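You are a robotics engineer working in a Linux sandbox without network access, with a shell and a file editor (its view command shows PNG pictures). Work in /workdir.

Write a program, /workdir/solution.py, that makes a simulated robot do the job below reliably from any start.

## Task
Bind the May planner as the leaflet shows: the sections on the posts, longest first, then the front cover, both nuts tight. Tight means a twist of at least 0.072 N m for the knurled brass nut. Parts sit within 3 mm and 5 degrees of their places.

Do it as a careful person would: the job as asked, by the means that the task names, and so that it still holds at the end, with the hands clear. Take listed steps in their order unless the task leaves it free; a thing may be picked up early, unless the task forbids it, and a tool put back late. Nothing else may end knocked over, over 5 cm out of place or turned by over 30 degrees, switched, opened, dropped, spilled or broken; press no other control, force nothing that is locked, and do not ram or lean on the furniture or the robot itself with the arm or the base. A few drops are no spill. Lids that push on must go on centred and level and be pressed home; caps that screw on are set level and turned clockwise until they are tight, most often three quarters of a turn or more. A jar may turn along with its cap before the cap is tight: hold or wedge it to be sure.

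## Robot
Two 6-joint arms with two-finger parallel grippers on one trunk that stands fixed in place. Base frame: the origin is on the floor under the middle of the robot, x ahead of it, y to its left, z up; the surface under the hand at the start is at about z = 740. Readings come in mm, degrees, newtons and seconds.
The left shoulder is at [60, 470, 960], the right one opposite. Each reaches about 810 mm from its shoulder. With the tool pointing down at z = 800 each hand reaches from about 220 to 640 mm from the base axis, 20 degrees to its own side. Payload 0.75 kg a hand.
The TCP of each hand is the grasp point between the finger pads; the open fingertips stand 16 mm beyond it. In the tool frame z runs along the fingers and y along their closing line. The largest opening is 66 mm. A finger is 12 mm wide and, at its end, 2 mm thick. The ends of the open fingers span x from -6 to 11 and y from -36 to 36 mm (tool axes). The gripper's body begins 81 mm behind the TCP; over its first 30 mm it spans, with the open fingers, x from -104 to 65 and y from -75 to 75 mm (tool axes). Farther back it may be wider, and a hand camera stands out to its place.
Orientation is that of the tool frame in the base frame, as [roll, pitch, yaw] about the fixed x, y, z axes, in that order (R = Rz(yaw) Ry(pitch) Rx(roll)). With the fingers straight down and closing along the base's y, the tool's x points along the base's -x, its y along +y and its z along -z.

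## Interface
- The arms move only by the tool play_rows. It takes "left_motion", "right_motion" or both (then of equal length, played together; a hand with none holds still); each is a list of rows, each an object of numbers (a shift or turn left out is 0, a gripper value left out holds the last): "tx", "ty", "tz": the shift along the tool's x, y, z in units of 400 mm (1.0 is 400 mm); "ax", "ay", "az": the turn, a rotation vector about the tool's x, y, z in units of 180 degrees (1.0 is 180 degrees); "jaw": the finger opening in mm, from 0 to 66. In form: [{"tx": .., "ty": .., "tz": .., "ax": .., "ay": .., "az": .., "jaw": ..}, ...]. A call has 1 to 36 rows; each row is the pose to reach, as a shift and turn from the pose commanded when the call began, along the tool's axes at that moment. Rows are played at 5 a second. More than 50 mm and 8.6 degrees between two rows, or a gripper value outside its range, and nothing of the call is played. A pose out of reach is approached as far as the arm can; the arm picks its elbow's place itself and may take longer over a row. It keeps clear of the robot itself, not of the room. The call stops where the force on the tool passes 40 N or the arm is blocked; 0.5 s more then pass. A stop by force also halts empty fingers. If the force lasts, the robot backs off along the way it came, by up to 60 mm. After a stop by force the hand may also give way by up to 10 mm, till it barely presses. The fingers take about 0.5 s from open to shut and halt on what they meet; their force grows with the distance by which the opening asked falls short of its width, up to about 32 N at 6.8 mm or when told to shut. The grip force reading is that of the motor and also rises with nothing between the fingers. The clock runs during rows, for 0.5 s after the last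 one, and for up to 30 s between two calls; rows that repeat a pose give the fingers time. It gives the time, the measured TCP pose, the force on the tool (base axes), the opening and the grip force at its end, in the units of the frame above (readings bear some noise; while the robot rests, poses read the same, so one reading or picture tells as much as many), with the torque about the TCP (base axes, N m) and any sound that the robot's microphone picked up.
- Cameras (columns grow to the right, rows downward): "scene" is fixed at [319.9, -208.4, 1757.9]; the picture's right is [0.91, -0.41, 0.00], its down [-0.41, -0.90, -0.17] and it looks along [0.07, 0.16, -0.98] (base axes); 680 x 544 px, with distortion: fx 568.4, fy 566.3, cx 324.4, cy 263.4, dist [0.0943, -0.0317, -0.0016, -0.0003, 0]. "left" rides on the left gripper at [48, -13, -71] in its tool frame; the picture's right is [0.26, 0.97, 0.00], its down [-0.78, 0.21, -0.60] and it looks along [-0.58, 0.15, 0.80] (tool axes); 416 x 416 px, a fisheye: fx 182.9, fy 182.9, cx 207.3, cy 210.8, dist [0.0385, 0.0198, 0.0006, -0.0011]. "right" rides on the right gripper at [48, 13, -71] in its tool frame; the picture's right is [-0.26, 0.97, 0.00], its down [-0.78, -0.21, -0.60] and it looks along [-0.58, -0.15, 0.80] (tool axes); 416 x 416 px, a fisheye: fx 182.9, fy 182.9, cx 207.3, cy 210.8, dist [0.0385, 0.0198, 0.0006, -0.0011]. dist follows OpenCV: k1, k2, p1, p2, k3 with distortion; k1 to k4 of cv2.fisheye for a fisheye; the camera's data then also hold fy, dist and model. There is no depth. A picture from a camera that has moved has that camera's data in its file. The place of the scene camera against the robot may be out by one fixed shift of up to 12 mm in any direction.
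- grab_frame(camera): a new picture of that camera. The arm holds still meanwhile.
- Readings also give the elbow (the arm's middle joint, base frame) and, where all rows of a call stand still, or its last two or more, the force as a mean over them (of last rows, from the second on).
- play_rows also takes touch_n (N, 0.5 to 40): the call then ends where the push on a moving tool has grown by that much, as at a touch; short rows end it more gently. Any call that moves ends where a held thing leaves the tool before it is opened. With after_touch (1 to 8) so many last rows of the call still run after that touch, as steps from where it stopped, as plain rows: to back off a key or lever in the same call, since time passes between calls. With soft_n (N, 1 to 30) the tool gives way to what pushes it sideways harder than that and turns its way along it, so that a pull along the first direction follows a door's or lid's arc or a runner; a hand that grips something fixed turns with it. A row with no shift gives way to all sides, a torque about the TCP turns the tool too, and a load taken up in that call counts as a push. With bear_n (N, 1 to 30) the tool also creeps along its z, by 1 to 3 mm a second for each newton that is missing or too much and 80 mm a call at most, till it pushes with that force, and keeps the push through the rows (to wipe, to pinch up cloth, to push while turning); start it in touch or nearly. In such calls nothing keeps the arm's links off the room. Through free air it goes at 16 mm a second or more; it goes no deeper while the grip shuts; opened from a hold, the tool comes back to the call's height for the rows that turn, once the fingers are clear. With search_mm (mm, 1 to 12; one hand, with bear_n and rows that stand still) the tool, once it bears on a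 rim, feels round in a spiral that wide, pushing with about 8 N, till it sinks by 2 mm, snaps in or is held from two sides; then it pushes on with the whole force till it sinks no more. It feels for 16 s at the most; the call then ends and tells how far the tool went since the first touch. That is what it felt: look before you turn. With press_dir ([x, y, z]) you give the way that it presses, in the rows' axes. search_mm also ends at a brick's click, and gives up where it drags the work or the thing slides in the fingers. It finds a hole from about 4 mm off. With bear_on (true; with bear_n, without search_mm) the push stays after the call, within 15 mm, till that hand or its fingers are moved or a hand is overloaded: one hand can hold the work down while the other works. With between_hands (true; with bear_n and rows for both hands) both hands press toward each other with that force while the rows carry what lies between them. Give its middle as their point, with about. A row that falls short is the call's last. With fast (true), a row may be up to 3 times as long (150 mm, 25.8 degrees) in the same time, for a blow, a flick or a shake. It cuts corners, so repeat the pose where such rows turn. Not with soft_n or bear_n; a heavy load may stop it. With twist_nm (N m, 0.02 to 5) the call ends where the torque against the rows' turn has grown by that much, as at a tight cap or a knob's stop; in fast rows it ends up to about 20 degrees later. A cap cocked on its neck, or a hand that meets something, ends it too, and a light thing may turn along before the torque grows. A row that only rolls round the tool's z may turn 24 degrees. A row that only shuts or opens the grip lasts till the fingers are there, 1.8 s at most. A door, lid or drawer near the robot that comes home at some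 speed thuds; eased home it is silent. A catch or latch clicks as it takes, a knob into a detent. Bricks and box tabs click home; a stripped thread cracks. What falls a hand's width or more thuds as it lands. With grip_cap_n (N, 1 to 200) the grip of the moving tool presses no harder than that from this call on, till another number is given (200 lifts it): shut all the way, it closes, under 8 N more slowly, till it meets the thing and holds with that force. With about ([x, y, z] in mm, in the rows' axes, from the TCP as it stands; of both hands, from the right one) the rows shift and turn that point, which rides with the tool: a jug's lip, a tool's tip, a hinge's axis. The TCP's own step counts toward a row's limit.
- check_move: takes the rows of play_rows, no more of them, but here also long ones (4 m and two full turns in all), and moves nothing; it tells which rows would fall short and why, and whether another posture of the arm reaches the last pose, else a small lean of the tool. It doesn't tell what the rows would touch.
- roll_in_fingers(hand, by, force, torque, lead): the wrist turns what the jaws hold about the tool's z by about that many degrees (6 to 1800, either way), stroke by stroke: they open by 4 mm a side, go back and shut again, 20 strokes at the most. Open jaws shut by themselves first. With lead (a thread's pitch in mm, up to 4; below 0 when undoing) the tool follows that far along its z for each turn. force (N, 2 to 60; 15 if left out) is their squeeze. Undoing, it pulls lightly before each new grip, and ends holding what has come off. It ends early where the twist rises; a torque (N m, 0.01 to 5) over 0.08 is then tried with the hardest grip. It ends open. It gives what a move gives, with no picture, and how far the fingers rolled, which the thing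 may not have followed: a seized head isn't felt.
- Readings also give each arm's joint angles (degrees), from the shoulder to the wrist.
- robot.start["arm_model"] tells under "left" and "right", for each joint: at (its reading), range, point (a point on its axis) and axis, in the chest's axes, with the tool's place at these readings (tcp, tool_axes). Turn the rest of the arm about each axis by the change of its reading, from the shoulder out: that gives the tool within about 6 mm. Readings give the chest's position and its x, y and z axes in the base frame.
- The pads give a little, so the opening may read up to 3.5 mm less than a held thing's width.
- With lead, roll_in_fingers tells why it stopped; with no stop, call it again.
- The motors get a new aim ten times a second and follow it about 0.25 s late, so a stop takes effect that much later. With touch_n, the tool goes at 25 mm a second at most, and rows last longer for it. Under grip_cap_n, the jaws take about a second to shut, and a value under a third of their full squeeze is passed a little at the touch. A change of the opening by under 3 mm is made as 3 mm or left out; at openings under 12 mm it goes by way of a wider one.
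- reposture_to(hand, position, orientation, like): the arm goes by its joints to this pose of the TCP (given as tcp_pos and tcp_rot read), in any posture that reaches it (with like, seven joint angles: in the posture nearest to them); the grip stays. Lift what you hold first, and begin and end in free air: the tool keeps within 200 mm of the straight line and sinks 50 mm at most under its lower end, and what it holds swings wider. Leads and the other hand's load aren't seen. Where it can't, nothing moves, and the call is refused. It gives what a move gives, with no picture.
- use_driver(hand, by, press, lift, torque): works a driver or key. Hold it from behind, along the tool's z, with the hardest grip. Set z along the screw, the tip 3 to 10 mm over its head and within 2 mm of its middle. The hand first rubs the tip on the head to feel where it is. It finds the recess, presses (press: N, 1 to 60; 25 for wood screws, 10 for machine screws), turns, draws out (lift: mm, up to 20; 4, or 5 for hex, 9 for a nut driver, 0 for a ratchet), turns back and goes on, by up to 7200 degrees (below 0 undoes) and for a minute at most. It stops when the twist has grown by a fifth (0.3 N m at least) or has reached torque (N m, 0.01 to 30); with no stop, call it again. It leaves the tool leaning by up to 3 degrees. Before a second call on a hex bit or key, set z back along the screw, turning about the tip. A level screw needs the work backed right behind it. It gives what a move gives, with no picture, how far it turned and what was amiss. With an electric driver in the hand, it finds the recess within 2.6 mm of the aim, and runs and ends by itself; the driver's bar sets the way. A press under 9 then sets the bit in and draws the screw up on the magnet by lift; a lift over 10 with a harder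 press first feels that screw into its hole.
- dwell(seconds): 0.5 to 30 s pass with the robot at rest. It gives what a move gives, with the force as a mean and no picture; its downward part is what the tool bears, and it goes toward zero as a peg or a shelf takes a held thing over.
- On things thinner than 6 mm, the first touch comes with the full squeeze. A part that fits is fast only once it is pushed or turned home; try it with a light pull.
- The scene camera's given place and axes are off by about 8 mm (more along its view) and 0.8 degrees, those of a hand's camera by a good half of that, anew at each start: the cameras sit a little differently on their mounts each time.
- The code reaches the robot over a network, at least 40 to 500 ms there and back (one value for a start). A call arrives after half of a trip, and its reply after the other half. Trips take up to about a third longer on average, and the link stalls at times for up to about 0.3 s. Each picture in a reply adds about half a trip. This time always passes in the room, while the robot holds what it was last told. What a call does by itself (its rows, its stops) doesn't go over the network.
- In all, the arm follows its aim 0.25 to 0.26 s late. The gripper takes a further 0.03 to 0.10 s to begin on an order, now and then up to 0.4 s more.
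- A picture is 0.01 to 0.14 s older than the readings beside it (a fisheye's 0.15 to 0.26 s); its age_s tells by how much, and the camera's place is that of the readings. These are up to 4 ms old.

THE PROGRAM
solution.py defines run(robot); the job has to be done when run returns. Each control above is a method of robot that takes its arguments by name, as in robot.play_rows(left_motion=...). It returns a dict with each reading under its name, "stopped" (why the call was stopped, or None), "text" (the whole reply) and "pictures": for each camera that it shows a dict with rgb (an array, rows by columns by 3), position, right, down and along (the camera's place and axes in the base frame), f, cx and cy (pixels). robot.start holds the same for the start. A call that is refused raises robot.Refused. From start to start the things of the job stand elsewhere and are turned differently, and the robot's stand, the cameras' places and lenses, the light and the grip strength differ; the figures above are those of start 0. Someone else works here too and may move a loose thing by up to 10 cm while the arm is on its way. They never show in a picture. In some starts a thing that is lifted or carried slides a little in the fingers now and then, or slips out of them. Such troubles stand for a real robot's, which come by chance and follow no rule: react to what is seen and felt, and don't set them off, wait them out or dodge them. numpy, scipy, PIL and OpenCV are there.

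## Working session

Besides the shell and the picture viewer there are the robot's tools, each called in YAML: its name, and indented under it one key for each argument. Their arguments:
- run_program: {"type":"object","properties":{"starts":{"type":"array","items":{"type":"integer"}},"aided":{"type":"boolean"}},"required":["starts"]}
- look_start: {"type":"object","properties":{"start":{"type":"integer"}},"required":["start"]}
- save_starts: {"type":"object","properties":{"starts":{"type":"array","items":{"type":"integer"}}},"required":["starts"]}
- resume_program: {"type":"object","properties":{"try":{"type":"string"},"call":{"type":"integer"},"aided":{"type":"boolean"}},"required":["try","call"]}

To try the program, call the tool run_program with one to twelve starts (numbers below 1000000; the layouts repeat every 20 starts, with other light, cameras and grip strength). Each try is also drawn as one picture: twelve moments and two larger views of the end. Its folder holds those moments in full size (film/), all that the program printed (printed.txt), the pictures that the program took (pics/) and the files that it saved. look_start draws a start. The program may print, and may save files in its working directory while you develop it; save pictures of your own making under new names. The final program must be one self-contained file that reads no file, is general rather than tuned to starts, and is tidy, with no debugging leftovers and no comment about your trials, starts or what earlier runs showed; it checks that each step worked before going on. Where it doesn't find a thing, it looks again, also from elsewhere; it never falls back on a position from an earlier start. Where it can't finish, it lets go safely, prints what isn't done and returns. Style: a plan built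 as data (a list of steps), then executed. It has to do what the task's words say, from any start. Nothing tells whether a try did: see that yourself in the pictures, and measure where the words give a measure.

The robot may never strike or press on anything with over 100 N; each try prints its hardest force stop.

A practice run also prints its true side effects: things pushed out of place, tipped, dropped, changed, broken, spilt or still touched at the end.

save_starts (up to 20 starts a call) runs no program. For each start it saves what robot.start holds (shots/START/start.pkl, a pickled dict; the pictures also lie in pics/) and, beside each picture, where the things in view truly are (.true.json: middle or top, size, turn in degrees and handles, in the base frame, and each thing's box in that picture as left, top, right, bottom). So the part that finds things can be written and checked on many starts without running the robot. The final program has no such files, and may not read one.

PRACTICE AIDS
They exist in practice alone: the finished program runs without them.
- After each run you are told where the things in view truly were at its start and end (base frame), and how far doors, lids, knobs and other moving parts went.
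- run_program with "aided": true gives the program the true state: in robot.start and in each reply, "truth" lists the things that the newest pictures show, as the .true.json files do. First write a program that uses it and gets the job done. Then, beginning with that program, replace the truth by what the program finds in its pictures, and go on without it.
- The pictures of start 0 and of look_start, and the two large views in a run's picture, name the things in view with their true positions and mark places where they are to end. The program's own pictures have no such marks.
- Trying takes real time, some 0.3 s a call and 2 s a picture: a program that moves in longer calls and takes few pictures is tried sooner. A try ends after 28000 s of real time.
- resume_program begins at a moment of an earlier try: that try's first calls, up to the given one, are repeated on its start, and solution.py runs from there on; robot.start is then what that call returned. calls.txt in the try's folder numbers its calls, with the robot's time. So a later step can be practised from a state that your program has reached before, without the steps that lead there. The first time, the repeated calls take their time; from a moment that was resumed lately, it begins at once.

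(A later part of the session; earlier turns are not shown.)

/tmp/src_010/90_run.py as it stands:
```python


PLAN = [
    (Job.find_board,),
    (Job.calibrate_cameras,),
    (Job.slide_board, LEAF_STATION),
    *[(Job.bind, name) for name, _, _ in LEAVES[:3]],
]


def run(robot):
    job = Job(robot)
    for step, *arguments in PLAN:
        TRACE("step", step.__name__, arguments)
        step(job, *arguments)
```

```bash
cd /workdir; cat src/00_head.py src/10_geom.py src/20_view.py src/30_arm.py
```

```text
import cv2
import numpy as np
from scipy.spatial import ConvexHull
from scipy.spatial.transform import Rotation

# The robot
JOINTS = [0, 1, 3, 4, 5, 6]
FRICTION = np.radians([0.25, 0.6, 0.3, 0.15, 0.1, 0.2])
SAG = np.radians([0, 0.9, 0.5, 0, 0.1, 0])
MOST_SAG = np.radians(3)
WRIST = 200
MOST_ROWS, REST_ROWS, ROW_TURN, ROW_ROLL = 36, 3, 6.0, 20.0
FREE_PACE, CARRY_PACE, NEAR_PACE, FINE_PACE = 28.0, 18.0, 5.0, 1.5
OPEN, HARDEST_GRIP, TOUCH = 66, 200, 4
ATTEMPTS = 5
LENS_CIRCLE = 0.505
EDGE_NOISE = 0.35
FINGER_TIP = (3.4, 0, 16.3)
FINGER_OUTLINE = (  # from, to (y outward from the pad), the share that is used, the free side
    ((8.21, -0.04, 16.25), (-1.45, -0.04, 16.25), (0.25, 0.75), (0, 0, 1)),
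    ((-1.45, -0.04, 16.25), (-25.91, 6.78, -50.76), (0.05, 0.9), (-1, 0, 0)),
    ((8.21, 2.09, 16.25), (16.99, 21.16, -27.48), (0.06, 0.75), (1, 1, 0)))
FINGER_SOLIDS = (
    [(8.2, 0, 16.3), (-1.5, 0, 16.3), (8.2, 2.1, 16.3), (-1.5, 2.1, 16.3), (18, 5.5, -35), (18, 24, -35),
     (-27, 6.5, -53), (-27, 26, -53), (18, 7, -75), (18, 27, -75), (-20, 7, -75), (-20, 27, -75)],
    [(18, 6, -33), (18, 27, -33), (24, 6, -38), (24, 27, -38), (26, 6, -46), (26, 27, -46),
     (24, 6, -53), (24, 27, -53), (18, 6, -58), (18, 27, -58)])
PALM_SOLID = [(x, y, z) for x in (-104, 15) for y in (-75, 75) for z in (-70, -100)]

# The binding board, in its own frame: the origin is the middle of its top
TABLE_HEIGHT = 740
BOARD_SIZE = (330, 740, 9)
CRADLE_X, CRADLE_HALF_WIDTH, CRADLE_ENDS, CRADLE_TOP = 50, 35.8, (84, 108.3), 15
BACK_BOARD_LENGTH = 200
STACK_TOP, POST_TOP = 46, 53
POSTS = np.array([(68, 86, POST_TOP), (68, 12, POST_TOP)])

# The planner's parts; a leaf's frame lies on its top, in the middle of its punched end
LEAF_WIDTH = 55
HOLES, HOLE_RADIUS = ((18, -14), (18, -88)), 3
LEAF_REST = 9
NUT_RADIUS, NUT_RIM, NUT_HEIGHT = 8, 7.55, 12
COVER = "front cover"
LEAVES = (  # name, length, thickness
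    ("blue section", 196, 4), ("purple section", 184, 4), ("orange section", 172, 4),
    ("yellow section", 160, 4), ("green section", 148, 4), ("red section", 136, 4),
    ("pink section", 124, 4), (COVER, 112, 3))

# How the job is done
LEAF_STATION, NUT_STATION = (395, -40), (395, 75)
SURVEY = (375, 175, 25)  # distance from the middle, height, lean
SEARCH = ((0, 375, 175), (0, 180, 150), (-90, 300, 130), (90, 300, 130), (0, 460, 150))
SLIDE_LEAN, SLIDE_SQUEEZE = 22, 30
LEAF_LEAN, LEAF_GRIP, LEAF_FORCE, TIP_BELOW = 18, 60, 18, 0.5
NUT_SEARCH = ((-50, 40), (-50, -60), (-50, 150), (-120, 40), (-50, 260), (-50, -140), (110, 120))
NUT_OPENING, NUT_FORCE, NUT_IN_PADS = 30, 21, 2
STROKE, MOST_STROKES = 270, 14
SEATED_TWIST, FINAL_TWIST = 0.07, 0.125
CARRY_HEIGHT = 90


# ---------------------------------------------------------------- geometry

X, Y, Z = np.eye(3)


def unit(v):
    return v / np.maximum(np.linalg.norm(v, axis=-1, keepdims=True), 1e-12)


def pose(shift=(0, 0, 0), turn=(0, 0, 0)):
    """A 4 x 4 pose from a shift and a rotation vector in degrees."""
    T = np.eye(4)
    T[:3, :3] = Rotation.from_rotvec(np.asarray(turn, float), degrees=True).as_matrix()
    T[:3, 3] = shift
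    return T


def frame(origin, x, y, z):
    """The pose nearest to the given origin and axes."""
    u, _, vt = np.linalg.svd(np.column_stack([x, y, z]))
    T = pose(origin)
    T[:3, :3] = u @ vt
    return T


def inv(T):
    I = np.eye(4)
    I[:3, :3] = T[:3, :3].T
    I[:3, 3] = -T[:3, :3].T @ T[:3, 3]
    return I


def apply(T, points):
    return np.asarray(points, float) @ T[:3, :3].T + T[:3, 3]


def turn_of(T):
    return Rotation.from_matrix(T[:3, :3]).as_rotvec(degrees=True)


def six(T):
    """Shift and rotation vector of a pose as one vector."""
    return np.r_[T[:3, 3], turn_of(T)]


def between(A, B, share):
    T = A @ pose(turn=share * turn_of(inv(A) @ B))
    T[:3, 3] = A[:3, 3] + share * (B[:3, 3] - A[:3, 3])
    return T


def heading(T):
    return np.degrees(np.arctan2(T[1, 0] - T[0, 1], T[0, 0] + T[1, 1]))


def tilt(T):
    return np.degrees(np.arccos(np.clip(abs(T[2, 2]), 0, 1)))


def wrap(angle, period=360.0):
    return (angle + period / 2) % period - period / 2


def spread(*sigmas):
    """A covariance from standard deviations."""
    return np.diag(np.square(np.array(sigmas, float)))


def lattice(*spans):
    """All shifts on a grid; each span is (half width, step) along one axis."""
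    return np.stack(np.meshgrid(*[np.arange(-half, half + 0.01, step) for half, step in spans]), -1).reshape(-1, 3)


# ---------------------------------------------------------------- pictures

def greenness(rgb):
    return (rgb[..., 1] - rgb[..., 0]) / (rgb[..., 1] + rgb[..., 0] + 10)


def yellowness(rgb):
    return (rgb[..., 0] + rgb[..., 1] - 2 * rgb[..., 2]) / (rgb.sum(-1) + 30)


class Edges:
    """Sample points on a body's outline.

    Each has its place, the way along the edge, the way toward the brighter side and the
    height of the wall that drops from it (0 where only the outline can be seen). The channel
    tells what brighter means: lighter, or more like wood or brass, which shadows don't mimic.
    """

    def __init__(self, point=(), along=(), bright=(), wall=(), channel="light"):
        self.point, self.along, self.bright = (np.reshape(a, (-1, 3)) for a in (point, along, bright))
        self.wall, self.channel = np.asarray(wall, float), channel

    @staticmethod
    def line(a, b, bright, wall=0.0, step=3.0):
        a, b = np.asarray(a, float), np.asarray(b, float)
        n = max(2, int(np.linalg.norm(b - a) / step))
        point = a + ((np.arange(n) + 0.5) / n)[:, None] * (b - a)
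        return Edges(point, np.tile(unit(b - a), (n, 1)), np.tile(bright, (n, 1)), np.full(n, wall))

    @staticmethod
    def rectangle(x0, x1, y0, y1, z=0.0, wall=0.0, step=3.0, sign=1):
        m = 1.5
        return (Edges.line((x0, y0 + m, z), (x0, y1 - m, z), sign * X, wall, step)
                + Edges.line((x1, y0 + m, z), (x1, y1 - m, z), -sign * X, wall, step)
                + Edges.line((x0 + m, y0, z), (x1 - m, y0, z), sign * Y, wall, step)
                + Edges.line((x0 + m, y1, z), (x1 - m, y1, z), -sign * Y, wall, step))

    @staticmethod
    def circle(centre, radius, sign, wall=0.0, count=12):
        angle = (np.arange(count) + 0.5) * 2 * np.pi / count
        out = np.column_stack([np.cos(angle), np.sin(angle), 0 * angle])
        return Edges(centre + radius * out, np.cross(Z, out), -sign * out, np.full(count, wall))

    def __add__(self, other):
        return Edges(*(np.concatenate([getattr(self, k), getattr(other, k)])
                       for k in ("point", "along", "bright", "wall")), self.channel)

    def __getitem__(self, pick):
        return Edges(self.point[pick], self.along[pick], self.bright[pick], self.wall[pick], self.channel)

    def __len__(self):
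        return len(self.wall)

    def moved(self, T):
        R = T[:3, :3].T
        return Edges(apply(T, self.point), self.along @ R, self.bright @ R, self.wall, self.channel)


class Box:
    """A solid that hides what lies behind it."""

    def __init__(self, low, high, T=None):
        self.low, self.high = np.asarray(low, float), np.asarray(high, float)
        self.T = np.eye(4) if T is None else T

    def moved(self, T):
        return Box(self.low, self.high, T @ self.T)

    def hides(self, eye, points, margin):
        I = inv(self.T)
        eye = apply(I, eye)
        ray = apply(I, points) - eye
        ray[abs(ray) < 1e-9] = 1e-9
        grow = np.array([margin, margin, 0])
        a, b = (self.low - grow - eye) / ray, (self.high + grow - eye) / ray
        enter, leave = np.minimum(a, b).max(-1), np.maximum(a, b).min(-1)
        return (enter < leave) & (leave > 0) & ((1 - enter) * np.linalg.norm(ray, axis=-1) > 0.5)


class Fit:
    """A body's pose in the camera's frame, with the evidence for it."""

    def __init__(self, T, cov, used, seen, rms):
        self.T, self.cov, self.used, self.seen, self.rms = T, cov, used, seen, rms
        self.share = used / max(seen, 1)
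        self.sigma = np.sqrt(np.diag(cov))


class View:
    """One picture of a hand's fisheye camera."""

    def __init__(self, picture):
        self.rgb = np.asarray(picture["rgb"], np.float32)
        self.focal = np.array([picture["f"], picture["fy"]], float)
        self.centre = np.array([picture["cx"], picture["cy"]], float)
        self.dist = np.asarray(picture["dist"], float)
        self.read = frame(picture["position"], picture["right"], picture["down"], picture["along"])
        smooth = cv2.GaussianBlur(self.rgb, (0, 0), 0.6)
        self.channels = {"light": smooth.max(2), "wood": smooth[..., 0] - 0.9 * smooth[..., 2] + 40,
                         "brass": 250 * yellowness(smooth) + 20}
        height, width = self.rgb.shape[:2]
        v, u = np.mgrid[:height, :width]
        self.lens = ((np.hypot(u - self.centre[0], v - self.centre[1]) < LENS_CIRCLE * width)
                     & (np.minimum(u, width - 1 - u) > 2) & (np.minimum(v, height - 1 - v) > 2))
        self.free = self.lens.copy()

    def bend(self, theta):
        k, t2 = self.dist, theta * theta
        return theta * (1 + t2 * (k[0] + t2 * (k[1] + t2 * (k[2] + t2 * k[3]))))

    def pixels(self, points):
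        r = np.hypot(points[..., 0], points[..., 1])
        scale = self.bend(np.minimum(np.arctan2(r, points[..., 2]), 2.0)) / np.maximum(r, 1e-9)
        return self.centre + self.focal * points[..., :2] * scale[..., None]

    def rays(self, uv):
        m = (np.asarray(uv, float) - self.centre) / self.focal
        r = np.maximum(np.linalg.norm(m, axis=-1), 1e-9)
        table = np.linspace(0, 2, 800)
        theta = np.interp(r, self.bend(table), table)
        return np.concatenate([m * (np.sin(theta) / r)[..., None], np.cos(theta)[..., None]], -1)

    @staticmethod
    def sample(image, uv):
        grid = np.asarray(uv, np.float32).reshape(-1, 2)
        count = len(grid)
        grid = np.concatenate([grid, np.zeros((256 - count % 256, 2), np.float32)]).reshape(-1, 256, 2)
        if image.dtype == bool:
            out = cv2.remap(image.astype(np.uint8), grid, None, cv2.INTER_NEAREST) > 0
        else:
            out = cv2.remap(image, grid, None, cv2.INTER_CUBIC)
        return out.reshape((-1,) + image.shape[2:])[:count].reshape(np.shape(uv)[:-1] + image.shape[2:])

    def visible(self, points, solids=(), margin=1.5):
        """Which points (camera frame) are in the picture and hidden by no finger or solid."""
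        seen = self.sample(self.free, self.pixels(points))
        for solid in solids:
            seen &= ~solid.hides(np.zeros(3), points, margin)
        return seen

    def top_down(self, T, low, high, z, step=1.0):
        """The picture laid on the plane z of a body; rows run along its x, columns along its y."""
        x, y = np.meshgrid(np.arange(low[0], high[0], step), np.arange(low[1], high[1], step), indexing="ij")
        points = np.stack([x, y, np.full_like(x, z)], -1)
        uv = self.pixels(apply(T, points))
        return points, np.maximum(self.sample(self.rgb, uv), 0), self.sample(self.free, uv)

    def across(self, edges):
        """The samples' pixels and the direction from there to the brighter side."""
        uv = self.pixels(edges.point)
        normal = unit(self.pixels(edges.point + 0.1 * edges.along) - uv)[:, ::-1] * [-1, 1]
        return uv, normal * np.sign(((self.pixels(edges.point + 0.1 * edges.bright) - uv) * normal).sum(1))[:, None]

    def find_edges(self, edges, reach):
        """For each sample (camera frame), the nearest strong edge across it in the picture."""
        uv, normal = self.across(edges)
        tangent = normal[:, ::-1] * [-1, 1]
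        offset = np.arange(-reach - 1.5, reach + 1.6, 0.25)
        grid = uv[:, None] + offset[None, :, None] * normal[:, None]
        image = self.channels[edges.channel]
        profile = sum(self.sample(image, grid + s * tangent[:, None]) for s in (-1, 0, 1)) / 3
        rise = profile[:, 8:] - profile[:, :-8]
        level = (profile[:, 8:] + profile[:, :-8]) / 2
        offset = offset[4:-4]
        peak = (rise[:, 1:-1] >= rise[:, :-2]) & (rise[:, 1:-1] > rise[:, 2:])
        peak &= rise[:, 1:-1] > 9 + 0.07 * level[:, 1:-1]
        if reach > 4:
            peak &= self.sample(self.free, grid[:, 5:-5])
        score = peak * np.sqrt(abs(rise[:, 1:-1])) * np.exp(-0.5 * (offset[1:-1] / reach) ** 2)
        k, i = np.arange(len(uv)), score.argmax(1) + 1
        before, top, after = rise[k, i - 1], rise[k, i], rise[k, i + 1]
        shift = offset[i] + 0.125 * (before - after) / np.minimum(before - 2 * top + after, -1e-6)
        return uv + np.clip(shift, -reach, reach)[:, None] * normal, normal, score.max(1) > 0

    def fit(self, T, edges, doubt, reaches=(8, 5, 3, 2), solids=(), pivot=(0, 0, 0), noise=EDGE_NOISE):
        """Lay a body's edges on the picture.

        T is the guess of its pose in the camera's frame and doubt the covariance of that guess
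        (mm, degrees; along the body's axes, about the pivot).
        """
        T = T @ pose(pivot)
        edges = edges.moved(pose(-np.asarray(pivot, float)))
        prior = np.linalg.inv(doubt)
        x, cov, used, seen, rms = np.zeros(6), doubt, 0, 0, np.inf
        for reach in reaches:
            now = T @ pose(x[:3], x[3:])
            shown = edges[self.visible(apply(now, edges.point), solids)]
            if len(shown) < 6:
                used = 0
                break
            eye = inv(now)[:3, 3]
            wall = shown.wall * (((eye - shown.point) * shown.bright).sum(1) < 0)
            shown.point = shown.point - 0.5 * wall[:, None] * Z
            found, normal, hit = self.find_edges(shown.moved(now), reach)

            def miss(v, points=shown.point):
                return ((self.pixels(apply(T @ pose(v[:3], v[3:]), points)) - found) * normal).sum(1)

            blur = np.hypot(noise, 1.5 * (miss(x, shown.point + 0.5 * wall[:, None] * Z) - miss(x)))
            for _ in range(4):
                r = miss(x)
                J = np.column_stack([(miss(x + 0.01 * e) - r) / 0.01 for e in np.eye(6)])
                width = np.hypot(blur, 0.12 * reach if reach > 2 else 0)
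                w = hit / width ** 2 / (1 + (r / (1.5 * width)) ** 2) ** (1 if reach > 3 else 2)
                H = J.T @ (J * w[:, None]) + prior
                x = x - np.linalg.solve(H, J.T @ (w * r) + prior @ x)
            r, sharp = miss(x), blur < 1.0
            good = hit & sharp & (abs(r) < 2.5 * blur)
            cov, used, seen = np.linalg.inv(H), int(good.sum()), int(sharp.sum())
            rms = float(np.sqrt(np.mean(r[good] ** 2))) if used else np.inf
        return Fit(T @ pose(x[:3], x[3:]) @ pose(-np.asarray(pivot, float)), cov, used, seen, rms)

    def fit_wide(self, T, edges, doubt, solids=(), pivot=(0, 0, 0), tries=60):
        """Like fit, for a rough guess: first the best of many poses around it is picked."""
        random = np.random.default_rng(0)
        pivot = np.asarray(pivot, float)
        thin = edges[::max(1, len(edges) // 250)]
        ranked = []
        for v in np.vstack([np.zeros(6), 0.8 * random.multivariate_normal(np.zeros(6), doubt, tries)]):
            guess = T @ pose(pivot) @ pose(v[:3], v[3:]) @ pose(-pivot)
            shown = thin.moved(guess)
            shown = shown[self.visible(shown.point, solids)]
            if len(shown) > 6:
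                ranked.append((self.find_edges(shown, 5)[2].sum() - 0.3 * len(shown), guess))
        ranked.sort(key=lambda entry: -entry[0])
        fits = [self.fit(guess, edges, doubt, (14, 9, 6, 4, 3, 2, 2), solids, pivot)
                for guess in [T] + [guess for _, guess in ranked[:4]]]
        return max(fits, key=lambda f: f.used * f.share)

    def best_shift(self, T, edges, shifts):
        """T, moved by that one of the shifts (body axes) at which the edges show most contrast."""
        uv = self.pixels(apply(T, edges.point + shifts[:, None]))
        across = 2 * self.across(edges.moved(T))[1]
        image = self.channels[edges.channel]
        bright, dark = self.sample(image, uv + across), self.sample(image, uv - across)
        contrast = np.clip((bright - dark) / (bright + dark + 20), -0.2, 0.4)
        return T @ pose(shifts[(contrast * self.sample(self.free, uv)).sum(1).argmax()])

    def mask_hand(self, tool, jaw):
        """Mark what the fingers and the gripper's body hide; tool is its pose in the camera's frame."""
        hidden = np.zeros(self.lens.shape, np.uint8)
        solids = [np.array(part) * (1, side, 1) + (0, side * jaw / 2, 0)
                  for side in (-1, 1) for part in FINGER_SOLIDS] + [np.array(PALM_SOLID)]
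        share = np.linspace(0, 1, 12)[:, None]
        for corners in solids:
            for face in ConvexHull(corners).simplices:
                a, b, c = corners[face]
                rim = np.vstack([a + share * (b - a), b + share * (c - b), c + share * (a - c)])
                cv2.fillPoly(hidden, [np.round(self.pixels(apply(tool, rim))).astype(np.int32)], 1)
        self.free = self.lens & (cv2.dilate(hidden, np.ones((3, 3)), iterations=3) == 0)


# ---------------------------------------------------------------- arms

class Setback(Exception):
    """Something went wrong that another attempt may put right."""


def expect(holds, otherwise):
    if not holds:
        raise Setback(otherwise)


class Chain:
    """An arm's kinematics, in the frame of its readings."""

    def __init__(self, start, side):
        model = start["arm_model"][side]
        chest = frame(start["chest position"], *start["chest axes"])
        self.rest = np.radians(model["at"])[JOINTS]
        self.limits = np.radians(model["range"])[JOINTS]
        self.points = apply(chest, model["point"])[JOINTS]
        self.axes = unit(np.array(model["axis"])[JOINTS] @ chest[:3, :3].T)
        self.tool = chest @ frame(model["tcp"], *model["tool_axes"])
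        self.shoulder = self.points[1]

    def forward(self, q):
        """The tool's pose at these joint angles, and the Jacobian there."""
        turns = Rotation.from_rotvec(self.axes * (q - self.rest)[:, None]).as_matrix()
        T, axes, points = np.eye(4), [], []
        for axis, point, turn in zip(self.axes, self.points, turns):
            axes.append(T[:3, :3] @ axis)
            points.append(apply(T, point))
            link = np.eye(4)
            link[:3, :3], link[:3, 3] = turn, point - turn @ point
            T = T @ link
        T = T @ self.tool
        return T, np.vstack([np.cross(axes, T[:3, 3] - np.array(points)).T, np.array(axes).T])

    def solve(self, goal, q):
        """The joint angles nearest to q that reach the goal, or come closest to it."""
        weight = np.array([1, 1, 1, 200, 200, 200])
        for _ in range(40):
            T, J = self.forward(q)
            miss = np.r_[goal[:3, 3] - T[:3, 3], np.radians(turn_of(goal @ inv(T)))] * weight
            J = J * weight[:, None]
            step = np.linalg.solve(J.T @ J + 25 * np.eye(6), J.T @ miss)
            q = np.clip(q + step * min(1, 0.3 / max(abs(step).max(), 1e-9)), *self.limits.T)
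            if abs(step).max() < 2e-5:
                break
        return q


class Arm:
    """One arm with its camera.

    The joints are soft and stick, so each aim leads the wanted pose by the sag that was last
    seen and by the friction in the direction of travel. The readings are off from the truth
    in a smooth way, so each picture of the board leaves an anchor that ties them to it.
    """

    def __init__(self, robot, side):
        self.robot, self.side = robot, side
        self.sign = 1 if side == "left" else -1
        self.chain = Chain(robot.start, side)
        self.note(robot.start)
        self.aim = self.goal = self.read
        self.sag, self.slack = -SAG, np.zeros(6)
        self.given_mount = inv(self.read) @ View(robot.start["pictures"][side]).read
        self.mount = self.given_mount
        self.anchor, self.anchors = None, []
        self.load = self.held = self.source = None

    def note(self, reply):
        self.read = pose(reply[self.side + "_tcp_pos"])
        self.read[:3, :3] = Rotation.from_euler("xyz", reply[self.side + "_tcp_rot"], degrees=True).as_matrix()
        self.q = self.chain.solve(self.read, np.radians(reply[self.side + "_joint angles"])[JOINTS])
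        self.jaw = reply[self.side + "_gripper_width"]
        self.force = np.array(reply[self.side + "_force"])
        self.twist = reply[self.side + "_wrist_torque"][2]

    def aims(self, path):
        """The poses to command so that the readings follow the path."""
        q, aims = self.chain.solve(self.goal, self.q), []
        for T in path:
            ahead = self.chain.solve(T, q)
            self.slack = np.clip(self.slack + 6 * (ahead - q), -FRICTION, FRICTION)
            aims.append(self.chain.forward(ahead + self.sag + self.slack)[0])
            q = ahead
        self.goal = path[-1]
        return aims

    def learn_sag(self):
        lead = self.chain.solve(self.aim, self.q) - self.q - self.slack
        self.sag, self.goal = np.clip(lead, -MOST_SAG, MOST_SAG), self.read

    def lose_aim(self):
        """After a stop the robot aims at the place where the tool is."""
        self.aim = self.goal = self.read
        self.slack = np.clip(-self.sag, -FRICTION, FRICTION)

    def reaches(self, goal):
        miss = six(inv(goal) @ self.chain.forward(self.chain.solve(goal, self.q))[0])
        return np.linalg.norm(miss[:3]) < 3 and np.linalg.norm(miss[3:]) < 2

    def nudge(self, point, shift, turn):
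        """Shift a point that rides with the tool a little, and turn it about the vertical.

        All but the way down is left to the wrist, whose joints stick far less than the others.
        """
        (x, y, z), spin = point - apply(self.read, -WRIST * Z), np.radians(turn)
        swing = np.array([(spin * x - shift[1]) / z, (spin * y + shift[0]) / z, spin])
        down = min(0, shift[2] - swing[0] * y + swing[1] * x)
        wrist = apply(self.aim, -WRIST * Z)
        aim = pose(wrist + down * Z, np.degrees(swing)) @ pose(-wrist) @ self.aim
        lead = six(inv(self.read) @ aim)
        expect(np.linalg.norm(lead[:3]) < 35 and np.linalg.norm(lead[3:]) < 9, "the arm doesn't follow")
        count = 1 + int(np.linalg.norm(shift) / FINE_PACE)
        play({self: [between(self.aim, aim, (k + 1) / count) for k in range(count)] + [aim]})
        self.goal = self.read

    def grip(self, jaw, **options):
        play({self: [self.aim] * 6}, jaw, **options)
        self.goal = self.read

    def roll(self, turn, **options):
        """Roll the tool clockwise, by its last joint alone."""
        count = max(1, int(np.ceil(abs(turn) / ROW_ROLL)))
        aims = [self.aim @ pose(turn=turn * (k + 1) / count * Z) for k in range(count)]
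        play({self: aims + aims[-1:]}, **options)
        self.goal = self.read

    def roll_to(self, angle, **options):
        """Roll the tool to this angle from the middle of its last joint's range."""
        self.roll(angle + np.degrees(self.q[5]), **options)

    def jump(self, goal):
        """Go through free air by the joints; this also makes the aim known again."""
        q = self.chain.solve(goal, self.q)
        like = np.insert(np.degrees(q), 2, 0.0)
        aim = self.chain.forward(q - SAG)[0]
        self.note(self.robot.reposture_to(
            hand=self.side, position=aim[:3, 3].tolist(), like=like.tolist(),
            orientation=Rotation.from_matrix(aim[:3, :3]).as_euler("xyz", degrees=True).tolist()))
        self.aim, self.goal, self.sag, self.slack = aim, self.read, -SAG, np.zeros(6)

    def picture(self):
        view = View(self.robot.grab_frame(camera=self.side)["pictures"][self.side])
        view.mask_hand(inv(self.mount), self.jaw)
        self.read = view.read @ inv(self.given_mount)
        return view

    def plane(self, T):
        """The turn of the arm's own vertical plane when the tool is at T."""
        out = apply(T, -WRIST * Z) - self.chain.shoulder
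        return pose(turn=np.degrees(np.arctan2(out[1], out[0])) * Z)[:3, :3]


def drive(routes, pace=FREE_PACE, jaw=None, free=True):
    """Take arms together through waypoints (poses as read); pace is in mm a row.

    A free move touches nothing, so it comes to rest and shows how far the arm sags.
    """
    paths = {arm: [] for arm in routes}
    corners = {arm: [arm.goal] + list(route) for arm, route in routes.items()}
    for k in range(len(next(iter(routes.values())))):
        legs = np.array([six(inv(c[k]) @ c[k + 1]) for c in corners.values()])
        count = int(np.ceil(max(np.linalg.norm(legs[:, :3], axis=1).max() / pace,
                                np.linalg.norm(legs[:, 3:], axis=1).max() / ROW_TURN, 1)))
        for arm, c in corners.items():
            paths[arm] += [between(c[k], c[k + 1], (i + 1) / count) for i in range(count)]
    play({arm: arm.aims(path + path[-1:] * REST_ROWS * free) for arm, path in paths.items()}, jaw)
    if free:
        for arm in routes:
            arm.learn_sag()


def play(aims, jaw=None, **options):
    """Command each arm's poses, one a row."""
    robot = next(iter(aims)).robot
    for first in range(0, len(next(iter(aims.values()))), MOST_ROWS):
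        parts = {arm: poses[first:first + MOST_ROWS] for arm, poses in aims.items()}
        reply = robot.play_rows(**options, **{arm.side + "_motion": [row(inv(arm.aim) @ T, jaw) for T in part]
                                              for arm, part in parts.items()})
        for arm, part in parts.items():
            arm.aim = part[-1]
            arm.note(reply)
            if reply["stopped"]:
                arm.lose_aim()
        if reply["stopped"]:
            raise Setback(reply["stopped"])


def row(step, jaw):
    values = np.r_[step[:3, 3] / 400, turn_of(step) / 180]
    entry = dict(zip(("tx", "ty", "tz", "ax", "ay", "az"), values.tolist()))
    return entry if jaw is None else dict(entry, jaw=float(jaw))
```

```bash
cd /workdir; cat src/40_board.py src/50_parts.py src/90_run.py
```

```text
# ---------------------------------------------------------------- the board

def finger_edges(jaw):
    edges = Edges()
    for side in (-1, 1):
        flip, out = np.array([1, side, 1]), side * jaw / 2 * Y
        for a, b, (start, end), free in FINGER_OUTLINE:
            a, b = a * flip + out, b * flip + out
            edges += Edges.line(a + start * (b - a), a + end * (b - a), unit(free * flip), step=1.5)
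    return edges


def board_edges():
    width, length, _ = BOARD_SIZE
    edges = Edges.rectangle(-width / 2, width / 2, -length / 2, length / 2, step=6, sign=-1)
    near, far = CRADLE_ENDS
    for side in (-1, 1):
        x = CRADLE_X + side * LEAF_WIDTH / 2
        edges += Edges.line((x, 3 - near, CRADLE_TOP), (x, near - 3, CRADLE_TOP), -side * X, 3, 4)
        edges += Edges.line((CRADLE_X + 2 - CRADLE_HALF_WIDTH, side * far, CRADLE_TOP),
                            (CRADLE_X - 2 + CRADLE_HALF_WIDTH, side * far, CRADLE_TOP), -side * Y, CRADLE_TOP, 2)
        x = CRADLE_X + side * CRADLE_HALF_WIDTH
        for end in (-1, 1):
            edges += Edges.line((x, end * (near + 2), CRADLE_TOP), (x, end * (far - 2), CRADLE_TOP),
                                -side * X, CRADLE_TOP, 2)
    edges.channel = "wood"
    return edges


def search_board(views, cameras):
    """The rough pose of the board, which is greener than the table round it."""
    step, half = 10, np.array([400, 700])
    inner = (BOARD_SIZE[1] // step | 1, BOARD_SIZE[0] // step | 1)
    best = (0.012 * inner[0] * inner[1], None)
    for yaw in range(-30, 31, 3):
        T, vote = pose((500, 0, TABLE_HEIGHT + BOARD_SIZE[2]), yaw * Z), 0
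        for view, camera in zip(views, cameras):
            points, rgb, free = view.top_down(inv(camera) @ T, -half, half, 0, step)
            green, free = greenness(rgb), free & (rgb.max(-1) > 55)
            vote = vote + free * np.clip(green - np.percentile(green[free], (10, 90)).mean(), -0.06, 0.06)
        inside, around = (cv2.boxFilter(vote, -1, (inner[0] + rim, inner[1] + rim), normalize=False,
                                        borderType=cv2.BORDER_CONSTANT) for rim in (0, 10))
        score = 2 * inside - around
        if score.max() > best[0]:
            best = score.max(), T @ pose(points[np.unravel_index(score.argmax(), score.shape)])
    return best[1]


class Anchor:
    """A camera's pose as read, its true pose on the board and the doubt that was left."""

    def __init__(self, arm, read, true, doubt):
        self.arm, self.camera, self.doubt = arm, true, doubt
        self.read = read @ inv(arm.given_mount)

    @property
    def true(self):
        return self.camera @ inv(self.arm.mount)

    def doubt_at(self, read):
        step = six(inv(self.read) @ read)
        far = np.linalg.norm(step[:3]) + 3 * np.linalg.norm(step[3:])
        return self.doubt + spread(*[0.15 + 0.02 * far] * 3, *[0.06 + 0.008 * far] * 3)


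class Board:
    """Where the board lies, and how each arm's readings map onto it."""

    def __init__(self, arms):
        self.arms, self.edges, self.T = arms, board_edges(), np.eye(4)

    def suppose(self, T, views, cameras, doubt):
        """Begin anew from a rough pose of the board and of both cameras (base frame)."""
        self.T = T
        for arm, view, camera in zip(self.arms, views, cameras):
            view.board = inv(camera) @ T
            arm.anchor = Anchor(arm, view.read, inv(view.board), doubt)
            arm.anchors = [arm.anchor]

    def error(self, arm, read):
        """The shift and the turn that lead from a reading to the true pose (base axes)."""
        known, true = arm.anchor.read, self.T @ arm.anchor.true
        swing = arm.plane(read) @ arm.plane(known).T
        return true[:3, 3] - known[:3, 3], swing @ true[:3, :3] @ known[:3, :3].T @ swing.T

    def true_of(self, arm, read):
        """The tool's pose on the board for a reading."""
        shift, turn = self.error(arm, read)
        return inv(self.T) @ frame(read[:3, 3] + shift, *(turn @ read[:3, :3]).T)

    def read_of(self, arm, true):
        """The reading at which the tool has this pose on the board."""
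        read = true = self.T @ true
        for _ in range(3):
            shift, turn = self.error(arm, read)
            read = frame(true[:3, 3] - shift, *(turn.T @ true[:3, :3]).T)
        return read

    def recall(self, arm, read):
        """Go by the anchor that tells most about this reading."""
        arm.anchor = min(arm.anchors, key=lambda anchor: np.trace(anchor.doubt_at(read)[:3, :3]))

    def glance(self, arm):
        """A picture; its attribute board is the board's pose in it, as far as that is known."""
        view = arm.picture()
        self.recall(arm, arm.read)
        view.board = inv(self.true_of(arm, arm.read) @ arm.mount)
        return view

    def track(self, arm, view, solids=(), held=()):
        """Find the board in a picture and keep that as an anchor."""
        tool = (inv(view.board) @ inv(arm.mount))[:3, 3]
        hiding = [solid.moved(view.board) for solid in solids] + [solid.moved(inv(arm.mount)) for solid in held]
        doubt = arm.anchor.doubt_at(view.read @ inv(arm.given_mount))
        for doubt, least in ((doubt, 35), (doubt + spread(15, 15, 5, 2, 2, 3), 80)):
            if np.trace(doubt[:3, :3]) > 12:
                fit = view.fit_wide(view.board, self.edges, doubt, hiding, tool)
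            else:
                fit = view.fit(view.board, self.edges, doubt, (5, 3, 2), hiding, tool)
            TRACE("track", arm, view, fit, self.edges, hiding)
            if fit.used >= least and fit.share > 0.5:
                view.board = fit.T
                arm.anchor = Anchor(arm, view.read, inv(fit.T), fit.cov)
                arm.anchors.append(arm.anchor)
                return True
        return False

    def register(self):
        """Set the board's pose from both arms' anchors, which should lie far apart."""
        read = np.array([arm.anchor.read[:3, 3] for arm in self.arms])
        true = np.array([arm.anchor.true[:3, 3] for arm in self.arms])
        a, b = read[0] - read[1], true[0] - true[1]
        self.T = pose(turn=np.degrees(np.arctan2(a[1], a[0]) - np.arctan2(b[1], b[0])) * Z)
        self.T[:3, 3] = (read - apply(self.T, true)).mean(0)
        for arm in self.arms:
            arm.anchors = [arm.anchor]


# ---------------------------------------------------------------- the planner's parts

class Leaf:
    """A section or the cover; T is its pose on the board where that is known."""

    width = LEAF_WIDTH

    def __init__(self, name, length, thickness):
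        self.name, self.length, self.thickness = name, length, thickness
        self.T = None
        half = LEAF_WIDTH / 2
        self.outline = Edges.rectangle(-half, half, -length, 0, wall=thickness, step=2.5)
        self.edges = sum((Edges.circle((*hole, 0), HOLE_RADIUS, -1, thickness) for hole in HOLES), self.outline)
        self.edges.channel = "wood" if name == COVER else "light"
        self.middle = (0, -min(length, 130) / 2, 0)

    def solid(self, T):
        return Box((-LEAF_WIDTH / 2, -self.length, -self.thickness), (LEAF_WIDTH / 2, 0, 0), T)


def board_colour(view):
    _, rgb, free = view.top_down(view.board, (-155, -360), (155, 360), 0, 5)
    rgb = rgb[free & (rgb.max(-1) > 40)]
    return np.median(rgb[greenness(rgb) >= np.percentile(greenness(rgb), 55)], 0)


def strangeness(rgb, colour):
    """Over 1 where a colour isn't that of the board, lit or in shade."""
    light = rgb @ colour / (colour @ colour)
    tint = np.linalg.norm(rgb - light[..., None] * colour, axis=-1) / (np.linalg.norm(rgb, axis=-1) + 30)
    return np.maximum(tint / 0.1, (light - 1) / 0.45)


def dark_dots(view, z):
    """The places on a level over the board that look like punched holes."""
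    points, rgb, free = view.top_down(view.board, (-270, -480), (270, 480), z)
    value = cv2.GaussianBlur(rgb.max(-1) * free, (0, 0), 1.2)
    ring = cv2.circle(np.zeros((13, 13), np.uint8), (6, 6), 6, 1)
    depth = free * (cv2.erode(value, ring) - value) / (cv2.erode(value, ring) + 20)
    peak = (depth > 0.12) & (value <= cv2.erode(value, np.ones((7, 7))))
    return points[peak][np.argsort(-depth[peak])[:60]]


def leaf_length(view, T, colour):
    """How far a leaf whose punched end is at T (camera frame) runs, or None if that is hidden."""
    points, rgb, free = view.top_down(T, (-20, -225), (20, -95), 0)
    profile, free = np.median(rgb, 0)[::-1], free.mean(0)[::-1] > 0.6
    leaf = strangeness(profile, colour) > 1
    ends = np.flatnonzero(~(leaf[6:-8] | leaf[7:-7] | leaf[8:-6])) + 6
    if len(ends) == 0 or not free[ends[0] + 2]:
        return None
    near = np.arange(ends[0] - 4, ends[0] + 5)
    return 96 + near[np.linalg.norm(profile[near + 2] - profile[near - 2], axis=-1).argmax()]


def leaf_guesses(view, z):
    """Poses at which a dark dot is one of a leaf's holes and its outline shows round it."""
    half, run = LEAF_WIDTH / 2, np.linspace(0, 1, 12)
    rim = np.array([[(-half, -8 - 95 * t, 0) for t in run], [(half, -8 - 95 * t, 0) for t in run],
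                    [(40 * t - 20, 0, 0) for t in run]])
    inward = 4 * np.array([X, -X, -Y])[:, None]
    turns = [pose(turn=angle * Z) @ pose(-np.r_[hole, 0]) for angle in range(0, 360, 3) for hole in HOLES]
    probes = np.array([apply(T, [rim + inward, rim - inward]) for T in turns])
    guesses = []
    for dot in dark_dots(view, z):
        uv = view.pixels(apply(view.board, probes + dot))
        rgb, free = view.sample(view.rgb, uv), view.sample(view.free, uv).all(1)
        step = np.linalg.norm(rgb[:, 0] - rgb[:, 1], axis=-1) / (np.linalg.norm(rgb, axis=-1).max(1) + 30)
        sides = np.where(free, np.minimum(step / 0.25, 1), 0.6).mean(-1)
        score = (sides.min(-1) + sides.mean(-1)) / 2
        if score.max() > 0.65:
            guesses.append((score.max(), pose(dot) @ turns[score.argmax()]))
    return [T for _, T in sorted(guesses, key=lambda guess: -guess[0])]


def find_leaves(view, leaves):
    """The poses on the board of those leaves that the picture shows, by name."""
    colour, found = board_colour(view), {}
    head = Leaf("", 300, 4).edges
    head = head[head.point[:, 1] > -108]
    for T in leaf_guesses(view, LEAF_REST + 2):
        if any(np.linalg.norm(apply(inv(T) @ other, (0, -50, 0)) - (0, -50, 0)) < 12 for other in found.values()):
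            continue
        fit = view.fit(view.board @ T, head, spread(3, 3, 4, 1, 1, 3), (6, 4, 3, 2), pivot=(0, -50, 0))
        length = leaf_length(view, fit.T, colour) if fit.used > 45 and fit.share > 0.65 else None
        TRACE("head", fit, inv(view.board) @ fit.T, length)
        if length is not None:
            leaf = min(leaves, key=lambda leaf: abs(leaf.length - length))
            if abs(leaf.length - length) < 5:
                found.setdefault(leaf.name, inv(view.board) @ fit.T)
    return found


class Nut:
    """A cap nut; its frame lies in the middle of its closed top."""

    name, width = "nut", 2 * NUT_RADIUS

    @staticmethod
    def solid(T):
        return Box((-NUT_RADIUS, -NUT_RADIUS, -NUT_HEIGHT), (NUT_RADIUS, NUT_RADIUS, 0), T)

    @staticmethod
    def outline(T):
        """Its silhouette when it is at T in a camera's frame."""
        eye = inv(T)[:3, 3]
        top, foot = (Edges.circle((0, 0, z), NUT_RIM, 1, count=36) for z in (0, -NUT_HEIGHT))
        facing = ((eye - top.point) * top.bright).sum(1) < 0
        edges = top[~facing] + foot[facing]
        edges.channel = "brass"
        return edges


def find_nuts(view, solids):
    """The poses on the board of the loose nuts that the picture shows standing."""
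    points, rgb, free = view.top_down(view.board, (-200, -400), (200, 400), NUT_HEIGHT / 2)
    free &= view.visible(apply(view.board, points), [solid.moved(view.board) for solid in solids], 4)
    brass = free * (cv2.GaussianBlur(yellowness(rgb), (0, 0), 1) - yellowness(board_colour(view)))
    core = cv2.GaussianBlur(cv2.erode(brass, cv2.getStructuringElement(cv2.MORPH_ELLIPSE, (11, 11))), (0, 0), 2)
    ring = cv2.circle(np.zeros((37, 37), np.float32), (18, 18), 17, 1, 2)
    plain = cv2.filter2D((brass < 0.12).astype(np.float32), -1, ring / ring.sum())
    peak = (core > 0.15) & (plain > 0.6) & (core >= cv2.dilate(core, np.ones((15, 15))))
    found = []
    for point in points[peak][np.argsort(-core[peak])[:8]]:
        guess = view.board @ pose(point + NUT_HEIGHT / 2 * Z)
        edges = Nut.outline(guess)
        guess = view.best_shift(guess, edges, lattice((5, 1), (5, 1), (0, 1)))
        fit = view.fit(guess, edges, spread(2, 2, 1, 0.1, 0.1, 0.1), (3, 2, 2), noise=0.45)
        T = inv(view.board) @ fit.T
        TRACE("nut?", point, T[:3, 3], fit.used, fit.seen, fit.rms, core[tuple((point[:2] + (200, 400)).astype(int))])
        if fit.used >= 28 and all(np.linalg.norm((T - other)[:3, 3]) > NUT_RADIUS for other in found):
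            found.append(T)
    return found


PLAN = [
    ("find the binding board", Job.find_board),
    ("calibrate the cameras", Job.calibrate_cameras),
    ("bring the board within both hands' reach", Job.slide_board, LEAF_STATION),
    ("sight the posts", Job.sight_posts),
    *[(f"put the {name} on the posts", Job.bind, name) for name, _, _ in LEAVES],
    ("bring the posts within upright reach", Job.slide_board, NUT_STATION),
    ("screw the first nut tight", Job.fasten, 0),
    ("screw the second nut tight", Job.fasten, 1),
    ("slide the board back to its place", Job.slide_board, None),
]


def attempt(robot, step, *arguments):
    """Try a step once; returns what went wrong, or None."""
    try:
        step(*arguments)
    except (Setback, robot.Refused) as setback:
        TRACE("SETBACK", setback)
        return str(setback)
    return None


def run(robot):
    job = Job(robot)
    for done, (title, step, *arguments) in enumerate(PLAN):
        TRACE("step", title)
        for _ in range(ATTEMPTS):
            fault = attempt(robot, step, job, *arguments)
            if fault is None:
                break
            print(f"Trying to {title}: {fault}")
            attempt(robot, job.recover)
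        else:
            print("Not done:", "; ".join(entry[0] for entry in PLAN[done:]))
            return
    print("The planner is bound.")
```

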